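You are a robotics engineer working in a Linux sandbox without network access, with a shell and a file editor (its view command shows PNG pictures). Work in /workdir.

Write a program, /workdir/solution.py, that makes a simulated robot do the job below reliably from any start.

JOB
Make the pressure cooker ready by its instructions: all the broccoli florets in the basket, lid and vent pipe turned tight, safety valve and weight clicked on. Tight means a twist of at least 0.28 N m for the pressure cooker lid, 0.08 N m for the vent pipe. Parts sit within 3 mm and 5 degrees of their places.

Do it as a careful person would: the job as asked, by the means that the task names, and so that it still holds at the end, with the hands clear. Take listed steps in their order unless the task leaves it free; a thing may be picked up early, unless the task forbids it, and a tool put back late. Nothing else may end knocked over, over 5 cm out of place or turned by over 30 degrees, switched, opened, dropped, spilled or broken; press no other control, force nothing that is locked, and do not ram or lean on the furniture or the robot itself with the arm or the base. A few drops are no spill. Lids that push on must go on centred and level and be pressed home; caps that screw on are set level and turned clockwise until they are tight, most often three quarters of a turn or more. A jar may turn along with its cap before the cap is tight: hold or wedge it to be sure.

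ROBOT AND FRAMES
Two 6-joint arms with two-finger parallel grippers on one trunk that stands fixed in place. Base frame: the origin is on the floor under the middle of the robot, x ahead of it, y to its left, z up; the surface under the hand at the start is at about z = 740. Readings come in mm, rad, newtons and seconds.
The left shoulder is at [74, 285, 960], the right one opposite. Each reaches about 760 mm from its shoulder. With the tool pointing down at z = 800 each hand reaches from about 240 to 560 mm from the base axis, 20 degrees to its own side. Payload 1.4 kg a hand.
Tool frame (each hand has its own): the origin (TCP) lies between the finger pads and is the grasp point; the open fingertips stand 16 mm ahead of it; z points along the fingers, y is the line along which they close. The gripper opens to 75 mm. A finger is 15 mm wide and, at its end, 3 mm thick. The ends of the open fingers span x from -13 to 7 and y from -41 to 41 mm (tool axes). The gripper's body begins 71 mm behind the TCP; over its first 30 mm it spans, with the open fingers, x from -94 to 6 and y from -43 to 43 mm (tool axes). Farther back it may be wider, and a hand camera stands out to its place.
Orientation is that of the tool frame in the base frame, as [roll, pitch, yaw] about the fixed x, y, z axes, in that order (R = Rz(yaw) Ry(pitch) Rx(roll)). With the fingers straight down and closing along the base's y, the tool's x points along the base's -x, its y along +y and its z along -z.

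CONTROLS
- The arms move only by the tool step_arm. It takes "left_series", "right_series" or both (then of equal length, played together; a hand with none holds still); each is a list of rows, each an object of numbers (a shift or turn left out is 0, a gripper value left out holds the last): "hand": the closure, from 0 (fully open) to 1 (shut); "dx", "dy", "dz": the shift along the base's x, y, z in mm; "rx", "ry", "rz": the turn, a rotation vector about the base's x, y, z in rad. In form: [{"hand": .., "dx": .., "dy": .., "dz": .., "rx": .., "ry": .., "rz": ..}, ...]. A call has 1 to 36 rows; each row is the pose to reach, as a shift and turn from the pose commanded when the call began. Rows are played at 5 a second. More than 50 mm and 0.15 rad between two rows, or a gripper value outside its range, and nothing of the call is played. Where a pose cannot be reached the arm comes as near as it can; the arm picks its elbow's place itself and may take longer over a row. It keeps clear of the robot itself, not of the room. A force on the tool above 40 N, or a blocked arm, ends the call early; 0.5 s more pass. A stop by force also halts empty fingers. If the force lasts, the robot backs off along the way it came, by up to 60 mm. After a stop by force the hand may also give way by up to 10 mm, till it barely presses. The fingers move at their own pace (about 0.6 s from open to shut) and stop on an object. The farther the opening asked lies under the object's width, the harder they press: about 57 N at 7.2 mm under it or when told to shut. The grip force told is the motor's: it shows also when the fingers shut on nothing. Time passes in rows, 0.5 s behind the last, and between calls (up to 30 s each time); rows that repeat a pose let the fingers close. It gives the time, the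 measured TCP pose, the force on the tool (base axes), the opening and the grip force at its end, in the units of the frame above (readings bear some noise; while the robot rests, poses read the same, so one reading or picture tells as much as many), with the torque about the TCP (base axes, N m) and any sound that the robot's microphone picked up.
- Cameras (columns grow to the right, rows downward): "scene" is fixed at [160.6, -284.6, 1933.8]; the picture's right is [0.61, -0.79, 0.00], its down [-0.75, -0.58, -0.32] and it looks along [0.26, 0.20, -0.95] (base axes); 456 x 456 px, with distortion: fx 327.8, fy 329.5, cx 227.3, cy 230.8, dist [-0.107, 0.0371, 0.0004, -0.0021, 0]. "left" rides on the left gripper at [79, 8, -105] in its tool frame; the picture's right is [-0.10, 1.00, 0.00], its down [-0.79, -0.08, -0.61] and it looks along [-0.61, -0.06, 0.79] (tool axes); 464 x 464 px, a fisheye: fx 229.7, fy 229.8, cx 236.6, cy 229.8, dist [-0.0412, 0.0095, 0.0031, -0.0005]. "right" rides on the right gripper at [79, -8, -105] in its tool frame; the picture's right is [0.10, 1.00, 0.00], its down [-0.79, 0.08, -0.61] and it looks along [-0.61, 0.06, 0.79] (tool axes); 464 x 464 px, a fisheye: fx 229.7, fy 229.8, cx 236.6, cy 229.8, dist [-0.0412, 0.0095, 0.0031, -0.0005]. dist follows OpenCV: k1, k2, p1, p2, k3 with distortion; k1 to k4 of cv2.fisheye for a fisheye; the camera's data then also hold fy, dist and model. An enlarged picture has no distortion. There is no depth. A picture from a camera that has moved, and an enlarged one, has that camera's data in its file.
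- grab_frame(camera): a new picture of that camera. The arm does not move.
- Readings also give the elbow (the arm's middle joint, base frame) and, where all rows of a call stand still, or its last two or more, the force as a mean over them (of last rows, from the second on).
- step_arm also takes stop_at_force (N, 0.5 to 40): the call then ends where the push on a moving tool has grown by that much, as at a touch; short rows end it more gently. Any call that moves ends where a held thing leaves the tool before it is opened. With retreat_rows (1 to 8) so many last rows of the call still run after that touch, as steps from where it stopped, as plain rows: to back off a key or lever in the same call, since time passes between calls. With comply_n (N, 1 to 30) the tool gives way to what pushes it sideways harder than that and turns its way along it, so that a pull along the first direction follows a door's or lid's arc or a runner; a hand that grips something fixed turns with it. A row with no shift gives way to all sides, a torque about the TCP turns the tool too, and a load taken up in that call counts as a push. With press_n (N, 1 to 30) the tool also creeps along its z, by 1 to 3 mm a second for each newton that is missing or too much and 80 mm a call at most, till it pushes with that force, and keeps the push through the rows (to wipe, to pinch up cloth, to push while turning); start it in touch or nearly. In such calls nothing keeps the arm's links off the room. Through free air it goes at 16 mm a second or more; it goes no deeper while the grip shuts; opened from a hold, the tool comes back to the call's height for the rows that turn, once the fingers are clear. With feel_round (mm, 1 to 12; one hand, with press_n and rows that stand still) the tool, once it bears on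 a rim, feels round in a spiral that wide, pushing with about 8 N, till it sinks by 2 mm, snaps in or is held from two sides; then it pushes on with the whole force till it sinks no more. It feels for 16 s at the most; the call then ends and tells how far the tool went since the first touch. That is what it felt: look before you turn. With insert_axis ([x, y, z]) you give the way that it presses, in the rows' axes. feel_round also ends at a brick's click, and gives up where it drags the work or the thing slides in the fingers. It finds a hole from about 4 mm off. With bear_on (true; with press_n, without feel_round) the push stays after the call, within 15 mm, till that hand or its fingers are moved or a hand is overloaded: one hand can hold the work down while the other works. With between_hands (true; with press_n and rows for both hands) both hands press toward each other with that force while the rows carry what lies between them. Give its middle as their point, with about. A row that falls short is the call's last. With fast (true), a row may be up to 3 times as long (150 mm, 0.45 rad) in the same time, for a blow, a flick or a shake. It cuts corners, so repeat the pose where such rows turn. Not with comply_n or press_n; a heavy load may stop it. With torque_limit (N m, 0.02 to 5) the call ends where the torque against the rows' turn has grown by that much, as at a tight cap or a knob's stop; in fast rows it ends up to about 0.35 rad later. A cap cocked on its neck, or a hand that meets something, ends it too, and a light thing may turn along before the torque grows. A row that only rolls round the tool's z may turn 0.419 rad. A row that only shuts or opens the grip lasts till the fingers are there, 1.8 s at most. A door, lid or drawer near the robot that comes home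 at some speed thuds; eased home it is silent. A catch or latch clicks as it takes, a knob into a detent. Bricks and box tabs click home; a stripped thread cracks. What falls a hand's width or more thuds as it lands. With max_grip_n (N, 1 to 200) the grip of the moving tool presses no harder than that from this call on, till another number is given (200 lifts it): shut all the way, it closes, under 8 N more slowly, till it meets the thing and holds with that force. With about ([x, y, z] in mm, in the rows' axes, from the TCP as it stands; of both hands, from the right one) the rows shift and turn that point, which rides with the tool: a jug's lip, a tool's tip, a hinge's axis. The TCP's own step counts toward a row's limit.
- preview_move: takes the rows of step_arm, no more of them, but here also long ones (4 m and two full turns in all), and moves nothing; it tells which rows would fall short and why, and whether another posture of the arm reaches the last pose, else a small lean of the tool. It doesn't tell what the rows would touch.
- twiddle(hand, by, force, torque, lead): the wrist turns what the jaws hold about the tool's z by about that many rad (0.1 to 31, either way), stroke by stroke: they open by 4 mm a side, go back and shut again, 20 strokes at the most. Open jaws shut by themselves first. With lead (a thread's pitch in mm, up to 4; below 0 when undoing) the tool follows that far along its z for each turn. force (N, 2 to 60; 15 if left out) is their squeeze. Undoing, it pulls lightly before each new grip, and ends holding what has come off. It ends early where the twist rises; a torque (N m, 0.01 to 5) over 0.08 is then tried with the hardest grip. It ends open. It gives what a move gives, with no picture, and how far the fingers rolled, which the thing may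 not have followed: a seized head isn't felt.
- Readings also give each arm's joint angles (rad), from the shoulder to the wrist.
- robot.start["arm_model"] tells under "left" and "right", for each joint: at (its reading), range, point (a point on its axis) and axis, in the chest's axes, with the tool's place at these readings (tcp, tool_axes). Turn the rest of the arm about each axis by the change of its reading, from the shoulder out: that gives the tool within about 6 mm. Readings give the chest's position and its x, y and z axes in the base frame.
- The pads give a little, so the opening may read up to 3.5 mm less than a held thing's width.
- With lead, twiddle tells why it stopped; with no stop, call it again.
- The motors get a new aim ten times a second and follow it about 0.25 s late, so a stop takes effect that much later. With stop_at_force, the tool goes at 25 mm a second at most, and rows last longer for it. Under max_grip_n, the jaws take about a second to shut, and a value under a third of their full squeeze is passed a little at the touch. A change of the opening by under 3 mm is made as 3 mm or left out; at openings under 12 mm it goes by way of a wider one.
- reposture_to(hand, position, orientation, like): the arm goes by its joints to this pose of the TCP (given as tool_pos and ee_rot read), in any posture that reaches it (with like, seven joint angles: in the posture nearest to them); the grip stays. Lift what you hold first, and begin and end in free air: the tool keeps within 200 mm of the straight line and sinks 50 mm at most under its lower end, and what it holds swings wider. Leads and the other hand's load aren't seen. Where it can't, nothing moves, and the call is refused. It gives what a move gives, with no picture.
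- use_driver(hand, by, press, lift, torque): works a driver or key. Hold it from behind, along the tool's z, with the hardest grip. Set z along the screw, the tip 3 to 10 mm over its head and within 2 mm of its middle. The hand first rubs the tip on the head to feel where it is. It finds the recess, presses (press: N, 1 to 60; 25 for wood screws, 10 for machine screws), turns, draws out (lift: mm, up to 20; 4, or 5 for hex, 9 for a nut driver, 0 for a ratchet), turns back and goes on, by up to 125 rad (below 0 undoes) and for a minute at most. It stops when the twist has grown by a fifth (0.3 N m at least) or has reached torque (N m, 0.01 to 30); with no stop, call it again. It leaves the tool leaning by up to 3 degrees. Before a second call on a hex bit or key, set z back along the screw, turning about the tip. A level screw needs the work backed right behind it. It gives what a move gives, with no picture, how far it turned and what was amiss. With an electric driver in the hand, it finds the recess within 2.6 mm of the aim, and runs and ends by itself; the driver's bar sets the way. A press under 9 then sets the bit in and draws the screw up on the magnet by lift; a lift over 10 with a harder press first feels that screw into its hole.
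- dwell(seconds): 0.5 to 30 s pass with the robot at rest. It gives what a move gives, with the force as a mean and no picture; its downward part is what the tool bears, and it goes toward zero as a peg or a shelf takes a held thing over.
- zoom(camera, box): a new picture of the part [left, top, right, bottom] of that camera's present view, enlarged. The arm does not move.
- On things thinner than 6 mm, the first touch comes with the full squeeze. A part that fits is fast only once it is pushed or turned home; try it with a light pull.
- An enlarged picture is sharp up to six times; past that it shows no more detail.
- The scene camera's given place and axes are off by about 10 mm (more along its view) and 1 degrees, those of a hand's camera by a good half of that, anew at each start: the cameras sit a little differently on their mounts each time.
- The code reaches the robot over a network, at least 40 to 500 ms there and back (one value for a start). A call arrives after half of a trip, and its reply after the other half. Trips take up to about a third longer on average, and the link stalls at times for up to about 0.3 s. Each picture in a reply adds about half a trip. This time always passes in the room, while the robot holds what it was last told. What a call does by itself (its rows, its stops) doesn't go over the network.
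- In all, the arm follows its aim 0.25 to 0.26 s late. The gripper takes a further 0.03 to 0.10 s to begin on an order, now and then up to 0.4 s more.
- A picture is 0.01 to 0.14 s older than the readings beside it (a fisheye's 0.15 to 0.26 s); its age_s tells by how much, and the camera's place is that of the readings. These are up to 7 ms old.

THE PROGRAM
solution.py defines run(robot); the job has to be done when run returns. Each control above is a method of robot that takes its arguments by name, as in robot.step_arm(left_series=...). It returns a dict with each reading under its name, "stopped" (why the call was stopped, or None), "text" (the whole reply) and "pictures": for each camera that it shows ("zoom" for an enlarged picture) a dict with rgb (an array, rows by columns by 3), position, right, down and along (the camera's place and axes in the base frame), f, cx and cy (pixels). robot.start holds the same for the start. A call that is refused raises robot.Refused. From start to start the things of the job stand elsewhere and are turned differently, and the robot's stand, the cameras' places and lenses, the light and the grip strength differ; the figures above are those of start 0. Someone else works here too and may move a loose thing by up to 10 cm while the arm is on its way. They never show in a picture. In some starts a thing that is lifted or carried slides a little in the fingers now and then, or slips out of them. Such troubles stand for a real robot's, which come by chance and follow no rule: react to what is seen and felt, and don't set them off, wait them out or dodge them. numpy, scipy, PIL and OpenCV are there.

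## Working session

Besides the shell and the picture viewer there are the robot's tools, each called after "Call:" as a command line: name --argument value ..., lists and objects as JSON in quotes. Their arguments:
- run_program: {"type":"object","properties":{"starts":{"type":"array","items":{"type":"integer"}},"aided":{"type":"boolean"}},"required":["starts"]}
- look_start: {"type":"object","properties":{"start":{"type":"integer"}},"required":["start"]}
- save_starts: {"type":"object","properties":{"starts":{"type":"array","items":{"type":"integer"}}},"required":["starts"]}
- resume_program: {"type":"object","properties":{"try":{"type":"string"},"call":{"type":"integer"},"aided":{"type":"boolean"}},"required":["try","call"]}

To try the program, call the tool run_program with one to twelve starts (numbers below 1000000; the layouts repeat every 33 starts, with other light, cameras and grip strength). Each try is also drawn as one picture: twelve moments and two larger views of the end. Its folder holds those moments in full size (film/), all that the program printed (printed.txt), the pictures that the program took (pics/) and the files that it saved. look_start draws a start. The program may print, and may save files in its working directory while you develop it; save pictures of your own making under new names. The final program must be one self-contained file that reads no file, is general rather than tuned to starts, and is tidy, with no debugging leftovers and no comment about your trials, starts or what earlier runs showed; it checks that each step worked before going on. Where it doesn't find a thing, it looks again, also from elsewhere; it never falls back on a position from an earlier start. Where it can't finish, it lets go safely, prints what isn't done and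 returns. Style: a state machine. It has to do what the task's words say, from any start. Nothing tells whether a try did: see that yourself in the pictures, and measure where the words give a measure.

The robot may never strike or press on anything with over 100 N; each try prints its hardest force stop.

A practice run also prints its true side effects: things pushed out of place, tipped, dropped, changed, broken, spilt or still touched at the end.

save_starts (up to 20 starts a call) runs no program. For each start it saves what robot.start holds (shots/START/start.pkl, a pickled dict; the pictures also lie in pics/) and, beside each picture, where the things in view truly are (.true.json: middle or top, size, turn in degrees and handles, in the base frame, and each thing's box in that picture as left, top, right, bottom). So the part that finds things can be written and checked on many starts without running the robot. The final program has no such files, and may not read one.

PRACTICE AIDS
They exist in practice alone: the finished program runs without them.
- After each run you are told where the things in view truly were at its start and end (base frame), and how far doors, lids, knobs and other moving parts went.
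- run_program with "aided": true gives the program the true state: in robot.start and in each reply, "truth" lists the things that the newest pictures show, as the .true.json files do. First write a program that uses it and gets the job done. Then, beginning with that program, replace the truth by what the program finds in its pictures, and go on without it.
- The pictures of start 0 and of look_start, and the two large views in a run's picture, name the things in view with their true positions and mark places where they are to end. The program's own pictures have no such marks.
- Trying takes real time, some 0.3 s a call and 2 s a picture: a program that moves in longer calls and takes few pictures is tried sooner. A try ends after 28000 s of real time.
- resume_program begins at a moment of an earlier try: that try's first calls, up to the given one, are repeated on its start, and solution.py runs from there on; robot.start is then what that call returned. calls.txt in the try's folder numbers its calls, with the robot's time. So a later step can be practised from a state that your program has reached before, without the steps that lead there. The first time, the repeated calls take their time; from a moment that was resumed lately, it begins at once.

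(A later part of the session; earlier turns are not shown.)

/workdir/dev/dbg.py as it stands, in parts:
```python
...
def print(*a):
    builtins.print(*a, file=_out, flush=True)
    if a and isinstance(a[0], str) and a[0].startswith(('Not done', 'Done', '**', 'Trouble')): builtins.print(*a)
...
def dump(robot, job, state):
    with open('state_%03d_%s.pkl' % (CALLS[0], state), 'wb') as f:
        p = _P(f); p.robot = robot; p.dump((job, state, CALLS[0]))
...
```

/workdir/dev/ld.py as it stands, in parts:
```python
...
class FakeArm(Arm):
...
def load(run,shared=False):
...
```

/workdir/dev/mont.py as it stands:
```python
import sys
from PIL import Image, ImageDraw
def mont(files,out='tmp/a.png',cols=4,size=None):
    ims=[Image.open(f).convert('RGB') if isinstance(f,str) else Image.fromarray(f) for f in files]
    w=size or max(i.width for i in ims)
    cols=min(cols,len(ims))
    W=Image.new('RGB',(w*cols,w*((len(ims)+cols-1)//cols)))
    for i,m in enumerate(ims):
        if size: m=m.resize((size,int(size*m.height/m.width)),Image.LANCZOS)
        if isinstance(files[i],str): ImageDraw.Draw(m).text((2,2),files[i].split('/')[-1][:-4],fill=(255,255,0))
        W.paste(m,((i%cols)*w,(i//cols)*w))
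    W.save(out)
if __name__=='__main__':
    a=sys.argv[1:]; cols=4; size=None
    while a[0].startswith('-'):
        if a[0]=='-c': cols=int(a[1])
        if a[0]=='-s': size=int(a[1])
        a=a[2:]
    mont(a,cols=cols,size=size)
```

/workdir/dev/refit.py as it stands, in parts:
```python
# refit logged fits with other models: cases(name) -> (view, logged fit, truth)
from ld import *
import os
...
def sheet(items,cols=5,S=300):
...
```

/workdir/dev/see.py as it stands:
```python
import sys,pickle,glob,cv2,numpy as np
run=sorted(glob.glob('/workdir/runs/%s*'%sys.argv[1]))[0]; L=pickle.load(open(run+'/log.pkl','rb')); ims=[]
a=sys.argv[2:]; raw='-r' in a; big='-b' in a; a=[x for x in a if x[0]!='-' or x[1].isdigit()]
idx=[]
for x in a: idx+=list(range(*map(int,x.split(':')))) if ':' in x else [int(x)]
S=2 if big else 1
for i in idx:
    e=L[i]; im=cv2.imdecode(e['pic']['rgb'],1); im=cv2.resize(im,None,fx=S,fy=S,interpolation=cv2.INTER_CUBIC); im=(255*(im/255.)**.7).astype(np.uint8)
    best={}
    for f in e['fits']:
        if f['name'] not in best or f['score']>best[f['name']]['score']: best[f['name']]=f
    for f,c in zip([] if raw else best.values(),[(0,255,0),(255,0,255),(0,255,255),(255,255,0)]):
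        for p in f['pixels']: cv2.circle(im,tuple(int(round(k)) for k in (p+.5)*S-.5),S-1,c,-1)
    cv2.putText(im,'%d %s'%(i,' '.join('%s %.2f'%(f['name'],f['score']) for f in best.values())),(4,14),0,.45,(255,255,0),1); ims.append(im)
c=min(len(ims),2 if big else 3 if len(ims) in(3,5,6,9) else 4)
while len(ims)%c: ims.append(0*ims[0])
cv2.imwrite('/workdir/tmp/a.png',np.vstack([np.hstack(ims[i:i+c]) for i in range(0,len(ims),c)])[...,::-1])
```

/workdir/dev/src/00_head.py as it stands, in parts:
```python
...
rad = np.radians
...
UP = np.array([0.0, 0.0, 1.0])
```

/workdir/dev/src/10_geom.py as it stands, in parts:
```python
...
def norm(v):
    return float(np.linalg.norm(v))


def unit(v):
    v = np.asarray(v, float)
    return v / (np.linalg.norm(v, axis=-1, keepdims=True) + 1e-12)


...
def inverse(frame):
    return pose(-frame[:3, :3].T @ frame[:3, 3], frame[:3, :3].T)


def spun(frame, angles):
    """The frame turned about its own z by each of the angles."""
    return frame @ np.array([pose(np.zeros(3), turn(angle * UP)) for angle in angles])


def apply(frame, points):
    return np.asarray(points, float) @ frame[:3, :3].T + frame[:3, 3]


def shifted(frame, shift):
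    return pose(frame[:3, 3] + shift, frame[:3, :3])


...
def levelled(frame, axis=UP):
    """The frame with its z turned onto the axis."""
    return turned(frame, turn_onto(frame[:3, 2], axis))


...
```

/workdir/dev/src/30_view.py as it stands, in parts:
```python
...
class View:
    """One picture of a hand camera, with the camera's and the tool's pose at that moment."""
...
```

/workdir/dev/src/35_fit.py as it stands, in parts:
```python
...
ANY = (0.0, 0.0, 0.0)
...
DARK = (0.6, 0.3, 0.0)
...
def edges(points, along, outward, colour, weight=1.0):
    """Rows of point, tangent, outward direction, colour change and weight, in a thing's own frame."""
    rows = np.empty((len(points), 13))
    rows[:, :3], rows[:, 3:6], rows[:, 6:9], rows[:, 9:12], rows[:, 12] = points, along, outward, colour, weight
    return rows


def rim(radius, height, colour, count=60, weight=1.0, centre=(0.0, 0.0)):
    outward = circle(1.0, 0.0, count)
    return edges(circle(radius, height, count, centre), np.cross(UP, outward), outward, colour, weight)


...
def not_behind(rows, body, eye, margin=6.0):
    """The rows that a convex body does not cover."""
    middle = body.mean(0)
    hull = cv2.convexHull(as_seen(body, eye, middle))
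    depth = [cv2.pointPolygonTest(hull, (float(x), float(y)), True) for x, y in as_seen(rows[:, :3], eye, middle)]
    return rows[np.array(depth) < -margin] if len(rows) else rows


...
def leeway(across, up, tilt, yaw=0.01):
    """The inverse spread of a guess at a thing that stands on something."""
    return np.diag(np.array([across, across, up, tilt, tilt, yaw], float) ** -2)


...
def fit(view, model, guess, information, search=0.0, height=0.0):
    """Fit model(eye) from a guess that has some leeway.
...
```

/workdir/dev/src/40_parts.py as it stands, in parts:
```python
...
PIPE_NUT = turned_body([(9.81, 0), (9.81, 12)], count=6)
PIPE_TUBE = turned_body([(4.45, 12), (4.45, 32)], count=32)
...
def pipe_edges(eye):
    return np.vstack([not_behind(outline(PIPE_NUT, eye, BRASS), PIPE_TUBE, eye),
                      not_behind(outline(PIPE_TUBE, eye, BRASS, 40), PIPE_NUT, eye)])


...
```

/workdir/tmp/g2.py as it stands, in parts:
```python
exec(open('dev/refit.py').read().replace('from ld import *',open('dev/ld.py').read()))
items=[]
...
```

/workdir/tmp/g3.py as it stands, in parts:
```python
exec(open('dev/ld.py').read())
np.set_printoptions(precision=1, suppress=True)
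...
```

View /workdir/tmp/a.png

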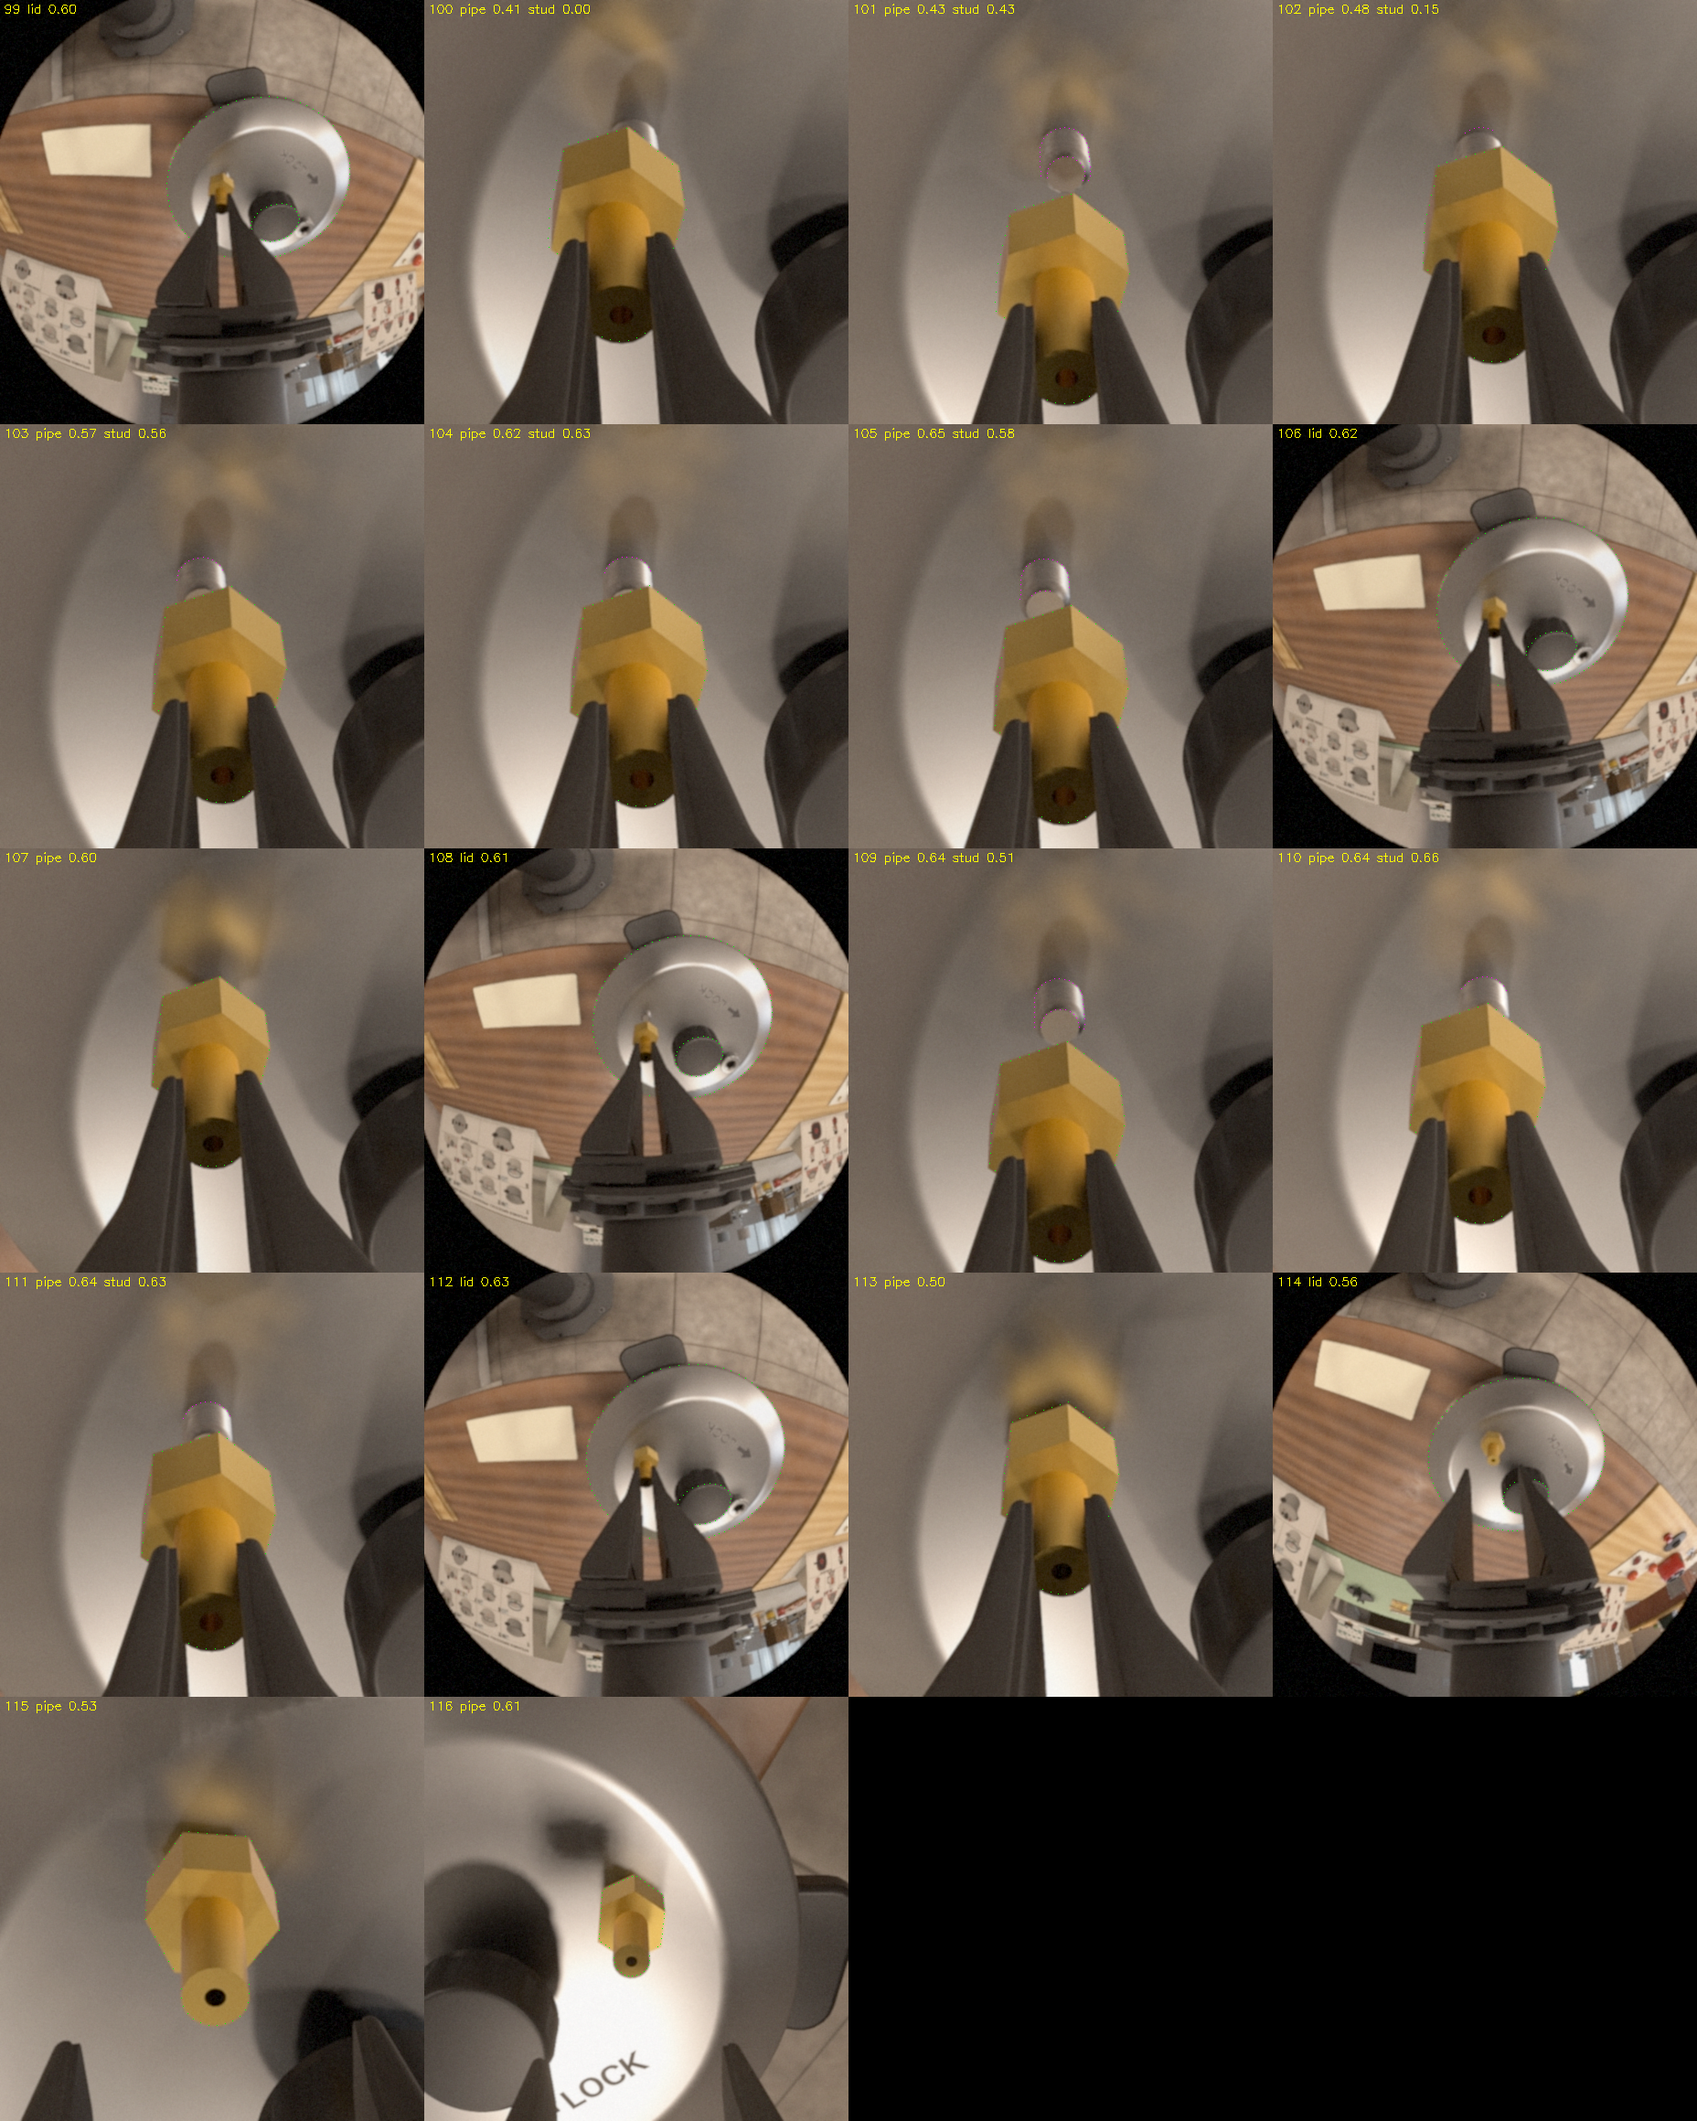

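```bash
cd /workdir && cat > tmp/h0.py <<'EOF'
exec(open('dev/ld.py').read())
import os,collections
C=[]
for r in sorted(glob.glob('runs/02[24567]_start*')):
    run=os.path.basename(r)
    if not os.path.exists(r+'/log.pkl'): continue
    L=load(run)
    for i,e in enumerate(L):
        for nm in('pipe','valve','weight'):
            fs=[f for f in e.get('fits',[]) if f['name']==nm]
            ts=[t for t in e['truth'] or [] if t['name'].split()[-1]==nm]
            if not fs or not ts: continue
            f=max(fs,key=lambda f:f['score']); t=ts[0]
            c=apply(f['frame'],[0,0,t['size'][2]/2])
            if norm(c-t['centre'])>30: continue
            held=e['opening']<{'pipe':21,'valve':21,'weight':33}[nm]
            if nm=='pipe' and e['tag']=='put_weight': kind='mark'
            else: kind='held' if held else 'lying' if t['tilt']>45 else 'lid' if t['centre'][2]>860 else 'table'
            C.append(dict(run=run,i=i,nm=nm,kind=kind,pic=e['pic'],side=e['side'],mount=e['mount'],errors=e['errors'],tool=e['tool'],opening=e['opening'],f=f,t=t,guess=fs[0]['guess']))
pickle.dump(C,open('tmp/small.pkl','wb'))
print(collections.Counter((c['nm'],c['kind']) for c in C))
EOF
python3 tmp/h0.py
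cat > tmp/h1.py <<'EOF'
exec(open('dev/refit.py').read().replace('from ld import *',open('dev/ld.py').read()))
import collections
C=pickle.load(open('tmp/small.pkl','rb'))
for c in C:
    a=FakeArm(c['side'],c['mount'],c['errors']); a.reading=c['tool']; a.opening=c['opening']; c['v']=View(c['pic'],a)
def line_edges(a,b,count,colour,weight=1):
    share=(np.arange(count)[:,None]+.5)/count
    return edges(a+share*(b-a),unit(b-a),unit((a+b)*[1,1,0]),colour,weight)
def creases(eye,w=1):
    low,high=PIPE_NUT[:6],PIPE_NUT[6:]
    normals=unit((low+np.roll(low,-1,0)))
    facing=np.sum(normals*(eye-low),1)>0
    rows=[]
    for k in range(6):
        if facing[k] and eye[2]>12: rows.append(line_edges(high[k],high[(k+1)%6],5,ANY,w))
        if facing[k] and eye[2]<0: rows.append(line_edges(low[k],low[(k+1)%6],5,ANY,w))
        if facing[k] and facing[k-1]: rows.append(line_edges(low[k],high[k],5,ANY,w))
    return np.vstack(rows) if rows else np.zeros((0,13))
def bore(eye,w=1):
    return rim(1.45,32,DARK,12,w) if unit(eye-32*UP)[2]>.35 else np.zeros((0,13))
def top(eye,w=1):
    return rim(4.45,32,ANY,24,w) if unit(eye-32*UP)[2]>.2 else np.zeros((0,13))
def run(models,kinds,up=3,show=None):
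  for name,m in models.items():
    out=[]
    for kind in kinds:
        E=[];S=[];bad=[]
        for c in C:
            if c['nm']!='pipe' or c['kind']!=kind: continue
            f=c['f']['frame']; t=c['t']; v=c['v']
            g=levelled(f) if kind!='lying' else f
            # start on the line of sight at the true height
            mid=apply(g,16*UP); ray=unit(mid-v.eye); zt=t['centre'][2]+(0 if kind!='lying' else .5)
            g=shifted(g,ray*(zt-mid[2])/ray[2])
            fs=[fit(v,m,gg,leeway(6,up,.025,.2),6,12) for gg in spun(g,rad([0,20,-20]))]
            fr=max(fs,key=lambda x:x.score)
            err=(apply(fr.frame,16*UP)-apply(g,16*UP))@ray
            E.append(err);S.append(fr.score); c['r']=fr; c['e']=err
        E=np.array(E); out.append('%s n%d depth %.1f+-%.1f max %.1f s%.2f/%.2f'%(kind,len(E),E.mean(),E.std(),np.abs(E).max(),np.mean(S),min(S)))
    print('%-14s'%name,' | '.join(out),flush=True)
EOF
cat > tmp/h2.py <<'EOF'
exec(open('tmp/h1.py').read())
M={'now':pipe_edges,
'bore':lambda e:np.vstack([pipe_edges(e),bore(e,2)]),
'all':lambda e:np.vstack([pipe_edges(e),bore(e,2),top(e),not_behind(creases(e),PIPE_TUBE,e)]),
}
run(M,['lying','lid','table'],4.5)
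EOF
time python3 tmp/h2.py
```

```text
Counter({('pipe', 'lying'): 189, ('pipe', 'lid'): 168, ('valve', 'held'): 159, ('pipe', 'held'): 102, ('weight', 'held'): 95, ('valve', 'table'): 57, ('weight', 'table'): 53, ('pipe', 'mark'): 51, ('pipe', 'table'): 24, ('valve', 'lid'): 20, ('weight', 'lid'): 20})
now            lying n189 depth -0.2+-2.2 max 11.2 s0.46/0.09 | lid n168 depth 0.7+-2.6 max 6.7 s0.58/0.39 | table n24 depth 1.2+-0.9 max 2.9 s0.73/0.64
bore           lying n189 depth -0.1+-2.0 max 6.3 s0.43/0.13 | lid n168 depth 1.8+-2.5 max 7.3 s0.57/0.41 | table n24 depth 1.7+-0.8 max 2.9 s0.71/0.59
all            lying n189 depth 0.2+-2.1 max 6.3 s0.43/0.13 | lid n168 depth 0.6+-1.7 max 5.8 s0.55/0.42 | table n24 depth 0.9+-0.8 max 2.1 s0.63/0.54
real	2m41.460s
user	4m54.656s
sys	0m0.821s
```

```bash
cd /workdir && cat > tmp/h2.py <<'EOF'
exec(open('tmp/h1.py').read())
C=[c for c in C if c['nm']=='pipe' and (c['kind']=='lid' or c['run']=='027_start40' and c['kind']=='lying')]
C=C[::2]
m=lambda e:np.vstack([pipe_edges(e),bore(e,2),top(e),not_behind(creases(e),PIPE_TUBE,e)])
run({'all':m},['lid','lying'],4.5)
S=sorted([c for c in C if c['kind']=='lid'],key=lambda c:-abs(c['e']))[:8]+[c for c in C if c['kind']=='lying'][:4]
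sheet([(c['v'],apply(c['r'].frame,m(apply(inverse(c['r'].frame),c['v'].eye))[:,:3]),'%s %d e%.1f s%.2f'%(c['run'],c['i'],c['e'],c['r'].score)) for c in S],4,400)
EOF
time python3 tmp/h2.py
```

```text
all            lid n84 depth 0.1+-1.3 max 5.8 s0.54/0.42 | lying n5 depth 1.7+-1.1 max 3.6 s0.50/0.46
real	0m17.628s
user	0m33.788s
sys	0m0.376s
```

View /workdir/tmp/a.png

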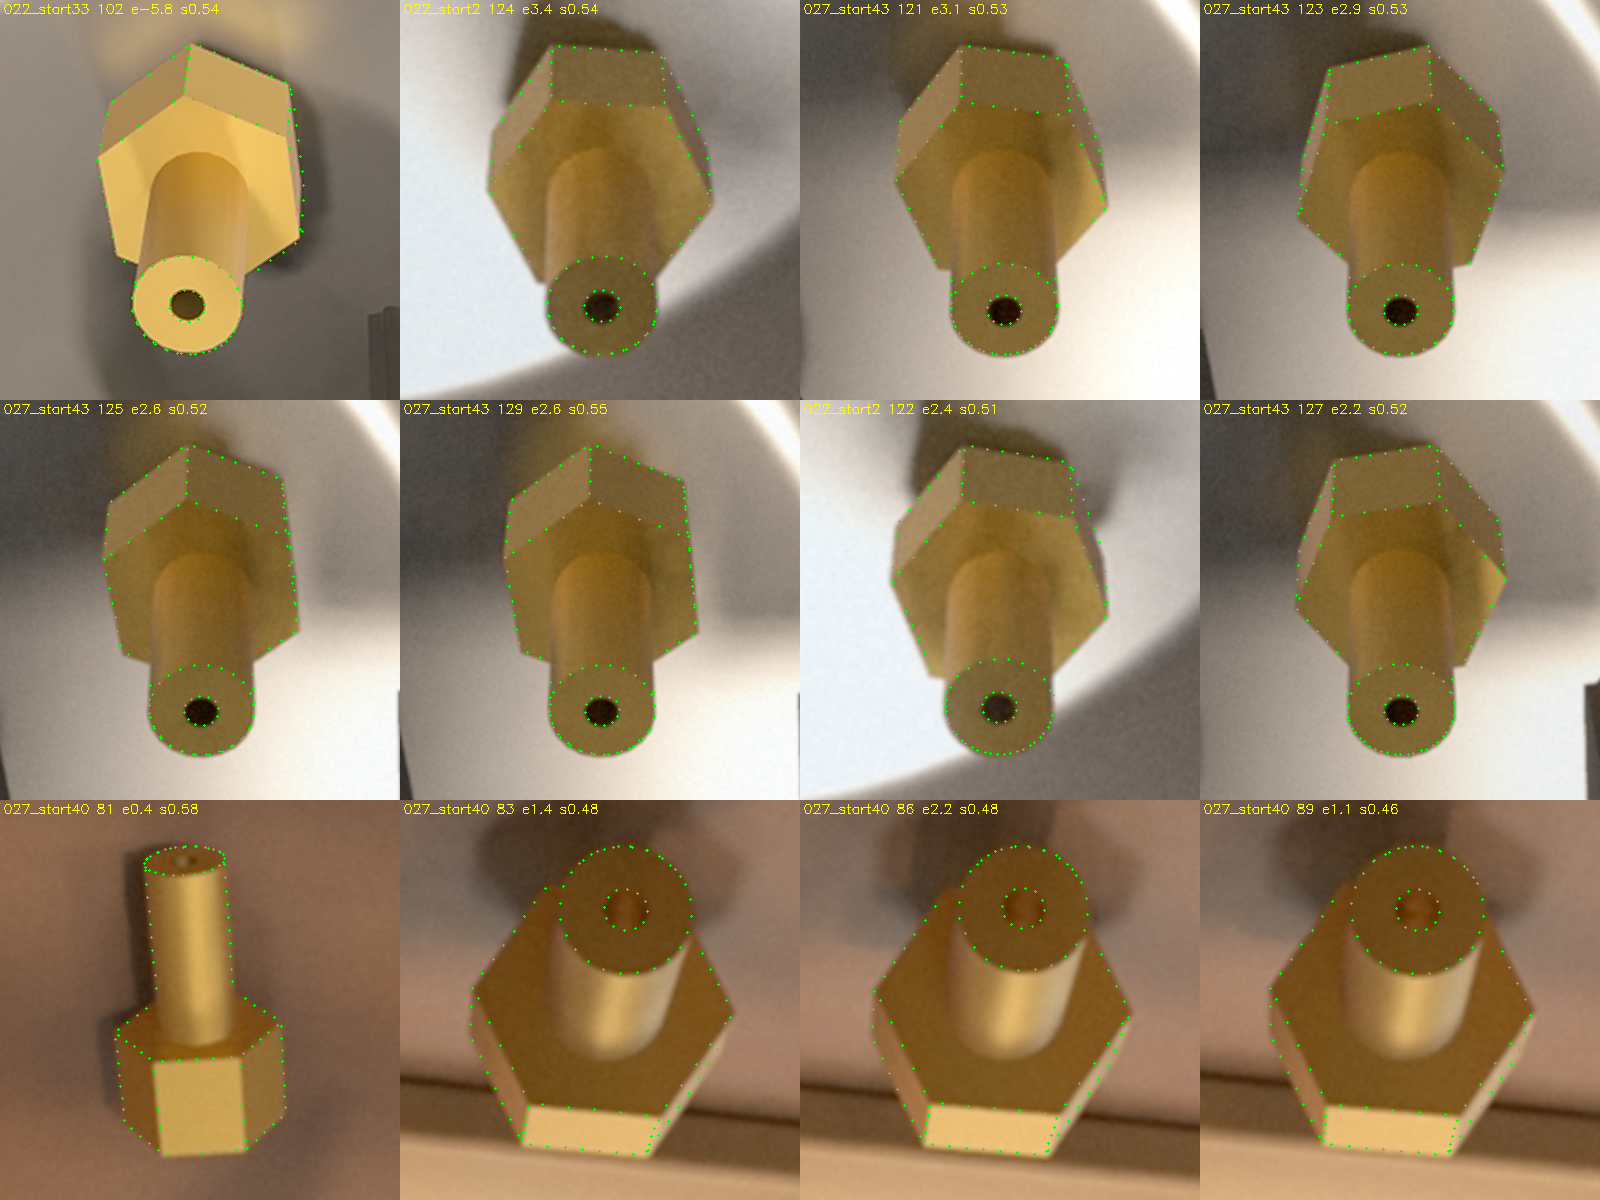

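```bash
cd /workdir && cat > tmp/h2.py <<'EOF'
exec(open('tmp/h1.py').read())
C=[c for c in C if c['nm']=='pipe' and (c['kind']=='lid' or c['kind']=='lying' and c['f']['score']>.45)]
C=C[::3]
def prism(eye,w=1):
    low,high=PIPE_NUT[:6],PIPE_NUT[6:]
    facing=np.sum((low+np.roll(low,-1,0))*(eye-low),1)>0
    a=np.vstack([high,low,low]); b=np.vstack([np.roll(high,-1,0),np.roll(low,-1,0),high])
    shown=np.r_[facing|(eye[2]>12),facing|(eye[2]<0),facing|np.roll(facing,1)]
    a,b=np.repeat(a[shown],4,0),np.repeat(b[shown],4,0)
    share=np.tile([.2,.4,.6,.8],shown.sum())[:,None]
    return edges(a+share*(b-a),unit(b-a),UP,ANY,w)
def ol(e,w):
    r=pipe_edges(e); r[:,12]=w; return r
M={'all':lambda e:np.vstack([pipe_edges(e),bore(e,2),top(e),not_behind(creases(e),PIPE_TUBE,e)]),
'prism':lambda e:np.vstack([pipe_edges(e),bore(e,2),top(e),not_behind(prism(e),PIPE_TUBE,e)]),
'prism.5':lambda e:np.vstack([ol(e,.5),bore(e,2),top(e),not_behind(prism(e),PIPE_TUBE,e)]),
}
run(M,['lid','lying'],4.5)
EOF
time python3 tmp/h2.py; grep -v '^   #' runs/027_start9/debug.txt | cut -c1-150 | tail -32
```

```text
all            lid n54 depth 0.7+-1.7 max 5.8 s0.56/0.46 | lying n38 depth -0.5+-2.0 max 5.6 s0.57/0.45
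prism          lid n54 depth 0.4+-1.7 max 4.5 s0.58/0.48 | lying n38 depth -0.6+-1.8 max 4.4 s0.57/0.45
prism.5        lid n54 depth 0.2+-1.4 max 4.0 s0.59/0.50 | lying n38 depth -0.7+-1.7 max 4.6 s0.57/0.45
   lag [ 3.8 -1.9  0.9] [ 4.4 -1.  -0.1]
   lag [ 2.4 -1.4  1.2] [-3.3  0.2  0.4]
== put_trivet call 67 cpu 15
   plan trivet: left cost 1.5 lean 10 roll 7 spot None
   shut 3.4 force 58.0 moved [-0.2 -0.5  0.4] F [1.2 1.  3. ]
   seated trivet [-0.7  0.7  4.1] 0.2404515415946407
== put_basket call 93 cpu 16
   plan basket: left cost 6.0 lean 38 roll 2 spot None
   shut 16.8 force 57.5 moved [0.1 0.3 0.5] F [-1.3  2.5 -0.1]
   seated basket [-0.  -0.3 29.6] 0.36384459609866077
== put_florets call 124 cpu 18
   plan floret: left cost 3.3 lean 12 roll 40 spot None
   shut 44.4 force 9.1 moved [ 0.7 -0.7  0.1] F [ 1.2 -1.   1.1]
   greens 1100
== put_florets call 148 cpu 18
   plan floret: left cost 7.0 lean 0 roll 12 spot None
   shut 41.0 force 5.9 moved [-0.2  0.5 -0.3] F [ 2.1 -1.2  1. ]
   !! stopped left stopped in row 19 (left hand): the held thing left the tool; the commanded pose is now the measured one
   ~~ ['heard: thud']
Trouble: the left arm was stopped: stopped in row 19 (left hand): the held thing left the tool; the commanded pose is now the measured one.
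== recover call 162 cpu 19
   shut 0.0 force 0.0 moved [-0.7  0.3 -0.7] F [-0.7  0.2 -0.9]
== put_florets call 166 cpu 19
Trouble: the floret cannot be made out.
== recover call 227 cpu 20
== put_florets call 230 cpu 21
Trouble: the floret cannot be made out.
== recover call 293 cpu 22
== put_florets call 295 cpu 22
Trouble: the floret cannot be made out.
== finish call 359 cpu 24
Not done: florets in the basket, sealing ring on the pot, lid on the pot, lid turned tight, vent pipe turned tight, safety valve clicked on, weight cl
real	0m52.633s
user	1m42.943s
sys	0m0.279s
```

```bash
cd /workdir && grep -n "^== put_florets call 166" -A22 runs/027_start9/debug.txt | cut -c1-170; python3 - <<'EOF'
import pickle
L=pickle.load(open('/workdir/runs/027_start9/log.pkl','rb'))
print([(i,e['call']) for i,e in enumerate(L) if 160<e['call']<215])
EOF
cat dev/src/57_search.py
```

```text
90:== put_florets call 166 cpu 19
91-   #49 floret None False
92-   #57 floret None False
93-   #65 floret None False
94-   #73 floret None False
95-Trouble: the floret cannot be made out.
96-== recover call 227 cpu 20
97-   #81 pot s0.69 v0.97 at [418.3 247.7 740.6] tilt [-0.1 -0. ] d [-1.1  2.3 -0.6] true [418.0, 245.0, 797.0] y-7 t0 err [0.3 2.6 0.6]
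98-== put_florets call 230 cpu 21
99-   #82 floret None False
100-   #90 floret None False
101-   #98 floret None False
102-   #106 floret None False
103-Trouble: the floret cannot be made out.
104-== recover call 293 cpu 22
105-   #114 pot s0.69 v0.97 at [418.8 248.9 740.4] tilt [-0.1 -0.1] d [ 0.6  1.4 -0.2] true [418.0, 245.0, 797.0] y-7 t0 err [0.7 3.9 0.4]
106-== put_florets call 295 cpu 22
107-   #115 floret None False
108-   #123 floret None False
109-   #131 floret None False
110-   #139 floret None False
111-Trouble: the floret cannot be made out.
112-== finish call 359 cpu 24
[(48, 166), (49, 168), (50, 169), (51, 171), (52, 173), (53, 175), (54, 177), (55, 179), (56, 181), (57, 183), (58, 184), (59, 186), (60, 188), (61, 190), (62, 192), (63, 194), (64, 196), (65, 198), (66, 199), (67, 201), (68, 204), (69, 206), (70, 208), (71, 210), (72, 212), (73, 214)]


# ---------------------------------------------------------------- searching the table

CELL = 3.0
GRID = np.stack(np.meshgrid(np.arange(130, 1000, CELL), np.arange(-750, 870, CELL), indexing="ij"), -1)


def plan_view(view, height):
    """The picture laid onto a level plane, and where it shows that plane well."""
    points = np.dstack([GRID, np.full(GRID.shape[:2], height)])
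    pixels = view.project(points)
    steep = np.linalg.norm(points - view.eye, axis=-1) < 2.6 * (view.eye[2] - height)
    return view.sample(view.sharp, pixels), view.shows(pixels) & steep


def tints(logs):
    """Red over green, green over blue, and green, as logarithms."""
    return logs @ np.array([[1, 0, 0], [-1, 1, 1], [0, -1, 0]], np.float32)


def table_tint(views):
    """The commonest colour on the table's level before the robot."""
    samples = []
    for view in views:
        image, shown = plan_view(view, TABLE)
        samples.append(tints(image[shown & (np.abs(GRID - [520, 60]) < [200, 450]).all(2)]))
    samples = np.vstack(samples)
    tint = np.median(samples, 0)
    for _ in range(3):
        tint = np.median(samples[np.linalg.norm(samples[:, :2] - tint[:2], axis=1) < 0.2], 0)
    return tint


def circle_places(view, radius, height, count=4):
    """Where the picture shows circles of about that radius at about that height."""
    image, shown = plan_view(view, height)
    slope = cv2.Sobel(image, cv2.CV_32F, 0, 1) + 1j * cv2.Sobel(image, cv2.CV_32F, 1, 0)
    slope = (slope * slope).sum(2) / ((np.abs(slope) ** 2).sum(2) + 1.0) * shown
    steps = np.arange(-int(1.2 * radius / CELL), int(1.2 * radius / CELL) + 1) * CELL
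    offsets, votes = steps[:, None] + 1j * steps, 0
    for scale in (0.93, 1.0, 1.07):
        band = np.exp(-0.5 * ((np.abs(offsets) - scale * radius) / 3) ** 2)
        kernel = band / band.sum() * np.exp(2j * np.angle(offsets))
        votes = np.maximum(votes, sum(cv2.filter2D(part(slope), -1, part(kernel), borderType=cv2.BORDER_CONSTANT)
                                      for part in (np.real, np.imag)))
    tops = (votes == ndimage.maximum_filter(votes, 15)) & (votes > 0.2)
    return GRID[tops][np.argsort(-votes[tops])[:count]]


def coloured_right(view, frame, bands):
    """Whether circles round the thing's middle are as warm in colour, beside the table's, as they should be."""
    for radius, height, least, most in bands:
        pixels = view.project(apply(frame, circle(radius, height)))
        warmth = (tints(view.sample(view.sharp, pixels)) - view.arm.table_tint)[view.shows(pixels), :2].sum(1)
        if len(warmth) and np.mean((warmth > least) & (warmth < most)) < 0.5:
            return False
    return True


def best_cluster(votes, width):
    """Of (place, merit, ...) tuples, those around the place that has most merit near it."""
    def near(vote):
        return [other for other in votes if flat_distance(vote[0], other[0]) < width]
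    return max((near(vote) for vote in votes), key=lambda group: sum(one[1] for one in group), default=[])


def round_sightings(thing, views, others=()):
    """Fits of a big round thing, clear of the others, that agree with each other, as (place, merit, view, fit)."""
    votes = []
    for view in views:
        for x, y in circle_places(view, thing.radius - 2, thing.level + thing.pivot):
            if any(flat_distance((x, y), other.place) < 0.6 * (thing.radius + other.radius) for other in others):
                continue
            found = fit(view, thing.edges, pose([x, y, thing.level]), leeway(18, 18, 0.05), 12, thing.pivot)
            if found.seen > 0.45 and found.score > 0.48 and coloured_right(view, found.frame, thing.bands):
                merit = (found.score - 0.35) * np.exp(-0.5 * ((found.place[2] - thing.level) / 30) ** 2)
                votes.append((found.place, merit, view, found))
    return best_cluster(votes, 55)


def hidden_by(view, things, margin=4.0):
    """The picture's pixels that those things cover."""
    return view.covered([thing.hull(margin) for thing in things if thing.frame is not None])


def blobs(view, thing, height, hidden=False):
    """Patches of the thing's colour and size, as (place at that height, pixels)."""
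    blur = 0.8 if view.fisheye is not None else 2.0
    mask = thing.coloured(tints(view.logs(blur)) - view.arm.table_tint) & (view.clear > 0) & ~np.asarray(hidden)
    count, labels = cv2.connectedComponents(cv2.morphologyEx(mask.astype(np.uint8), cv2.MORPH_CLOSE, np.ones((3, 3))))
    found = []
    for label in 1 + np.flatnonzero(np.bincount(labels.ravel(), minlength=count)[1:] >= 12):
        pixels = np.argwhere(labels == label)[:, ::-1].astype(float)
        middle = pixels.mean(0)
        ray, right, down = view.rays(middle + [[0, 0], [1, 0], [0, 1]])
        place = view.on_level(middle, height)
        area = len(pixels) * norm(np.cross(right - ray, down - ray)) * norm(place - view.eye) ** 2
        narrow, wide = np.linalg.eigvalsh(np.cov(pixels.T) + np.eye(2) / 12)
        compact = wide < 12 * narrow and len(pixels) > 7 * np.sqrt(narrow * wide)
        if ray[2] < -0.15 and compact and thing.area[0] < area < thing.area[1]:
            found.append((place, pixels))
    return found


def small_sightings(thing, views, covers, chart):
    """Places on the table where a small thing seems to be, the likeliest first."""
    votes = []
    for view in views:
        for place, _ in blobs(view, thing, TABLE + 3 + thing.pivot, hidden_by(view, covers)):
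            if chart.on_table(place, -8) and norm(place - view.eye) < 750:
                votes.append((place, (350 / max(norm(place - view.eye), 250)) ** 2))
    places = []
    while votes:
        group = best_cluster(votes, 22)
        places.append(np.average([vote[0] for vote in group], 0, [vote[1] for vote in group]))
        votes = [vote for vote in votes if flat_distance(vote[0], places[-1]) > 35]
    return places


def distance_map(mask):
    """The distance from the marked cells in mm, negative inside them."""
    if not mask.any():
        return np.full(mask.shape, 1000.0)
    return CELL * (ndimage.distance_transform_edt(~mask) - ndimage.distance_transform_edt(mask))


def look_up(chart, points):
    cells = np.round((np.asarray(points)[..., :2] - GRID[0, 0]) / CELL).astype(int)
    return chart[np.clip(cells[..., 0], 0, chart.shape[0] - 1), np.clip(cells[..., 1], 0, chart.shape[1] - 1)]


def opened(mask, cells):
    return cv2.morphologyEx(mask.astype(np.uint8), cv2.MORPH_OPEN, np.ones((cells, cells))) > 0


class Chart:
    """The table without the job's parts: its edges, the prep board, other low things and the instruction card."""

    def __init__(self, views, things, drying_place):
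        layers = []
        for view in views:
            image, shown = plan_view(view, TABLE + 3)
            pixels = np.clip(np.round(view.project(np.dstack([GRID, np.full(shown.shape, TABLE + 3)]))), 0, view.size - 1)
            shown &= ~hidden_by(view, things, 6)[pixels[..., 1].astype(int), pixels[..., 0].astype(int)]
            layers.append(np.ma.array(tints(image) - view.arm.table_tint, mask=np.dstack([~shown] * 3)))
        red, green, light = np.moveaxis(np.ma.median(np.ma.stack(layers), 0).filled(0.0), 2, 0)
        grey, yellow = red + green < -0.2, green - red + 0.25 * light > 0.21
        wood = ~grey & ~yellow
        x, y = GRID[:, 0, 0], GRID[0, :, 1]
        share = ndimage.uniform_filter1d(wood[:, (y > -300) & (y < 500)].mean(1), 3)
        self.front = x[np.flatnonzero((share < 0.35) & (x < 420)).max(initial=0)] + CELL
        share = ndimage.uniform_filter1d(wood[(x > self.front + 5) & (x < self.front + 330)].mean(0), 3)
        self.right = y[np.flatnonzero((share < 0.2) & (y < -380)).max(initial=0)] + CELL
        self.left = y[np.flatnonzero((share < 0.2) & (y > 480)).min(initial=len(y) - 1)] - CELL
        self.inside = np.min([GRID[..., 0] - self.front, GRID[..., 1] - self.right, self.left - GRID[..., 1]], 0)

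        board = np.zeros(wood.shape, np.uint8)
        cream = opened((red < -0.14) & (light > 0.5) & (self.inside > 0) & (GRID[..., 0] < self.front + 280), 3)
        count, labels = cv2.connectedComponents(cv2.dilate(cream.astype(np.uint8), np.ones((9, 9))))
        if count > 1:
            cells = np.argwhere(cream & (labels == np.argmax(np.bincount(labels[cream]))))[:, ::-1]
            cv2.fillConvexPoly(board, np.round(cv2.boxPoints(cv2.minAreaRect(cells))).astype(np.int32), 1)
        self.board = distance_map(board > 0)
        other = (self.inside > 6) & (self.board > 7)
        self.card = distance_map(opened(grey & other & (GRID[..., 0] > self.front + 280), 15))
        _, labels = cv2.connectedComponents(opened(yellow & other & (red > -0.25), 4).astype(np.uint8))
        low = (labels > 0) & (np.bincount(labels.ravel())[labels] * CELL ** 2 > 800)
        self.low = distance_map(low | (np.linalg.norm(GRID - drying_place[:2], axis=2) < 100))

    def on_table(self, place, margin):
        return look_up(self.inside, place) > margin and look_up(self.card, place) > margin

    def level(self, place):
        return TABLE + 8.0 if look_up(self.board, place) < 0 else TABLE


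NO_POSTS = np.zeros((0, 5))
BODY_FRONT, BODY_TOP, BODY_BERTH = 147.0, 905.0, 29.0


class Room:
    """All that a hand and its load have to keep clear of."""

    def __init__(self, chart, posts):
        self.chart, self.posts = chart, np.vstack([NO_POSTS, *posts])

    def clearance(self, centres, sizes):
        """For each bunch of balls, with their radii and allowances, the least distance from the room."""
        height, (radii, allowances) = centres[..., 2], sizes.T

        def apart(beside, above):
            return np.hypot(np.maximum(beside, 0), np.maximum(above, 0)) + np.minimum(np.maximum(beside, above), 0)

        body = apart(centres[..., 0] - BODY_FRONT, height - BODY_TOP) - np.maximum(BODY_BERTH - radii, 0)
        least = np.minimum(height - TABLE + allowances, body)
        for x, y, inner, outer, top in self.posts:
            close = np.hypot(centres[..., 0, 0] - x, centres[..., 0, 1] - y) < outer + 320
            out = np.hypot(centres[close, :, 0] - x, centres[close, :, 1] - y)
            distance = apart(np.maximum(out - outer, inner - out), height[close] - top)
            least[close] = np.minimum(least[close], distance + allowances)
        if self.chart is not None:
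            least = np.minimum(least, centres[..., 1] - self.chart.right)
            for layer, top in ((self.chart.board, 8), (self.chart.low, 12), (self.chart.card, 275)):
                least = np.minimum(least, apart(look_up(layer, centres), height - TABLE - top) + allowances)
        return np.min(least - radii, -1)
```

```bash
cd /workdir && python3 dev/see.py 027_start9 48:58 -r; python3 - <<'EOF'
import pickle
L=pickle.load(open('/workdir/runs/027_start9/log.pkl','rb'))
for i in (46,47,48,50,51): print(i,L[i]['tool'][:3,3].round(),[(t['centre'],t['tilt']) for t in L[i]['truth'] if 'floret' in t['name']])
EOF
```

```text
46 [372.  -0. 834.] [([365.0, 78.0, 768.0], 0), ([365.0, 4.0, 769.0], 0), ([381.0, 251.0, 794.0], 0)]
47 [373.   1. 798.] [([365.0, 78.0, 768.0], 0), ([365.0, 4.0, 769.0], 0), ([381.0, 251.0, 794.0], 0)]
48 [430. 306. 932.] [([364.0, 78.0, 768.0], 0), ([410.0, 145.0, 762.0], 100), ([381.0, 251.0, 794.0], 0)]
50 [414. 135. 842.] [([364.0, 78.0, 768.0], 0), ([410.0, 145.0, 762.0], 100), ([381.0, 251.0, 794.0], 0)]
51 [413. 138. 969.] [([364.0, 78.0, 768.0], 0), ([410.0, 145.0, 762.0], 100), ([381.0, 251.0, 794.0], 0)]
```

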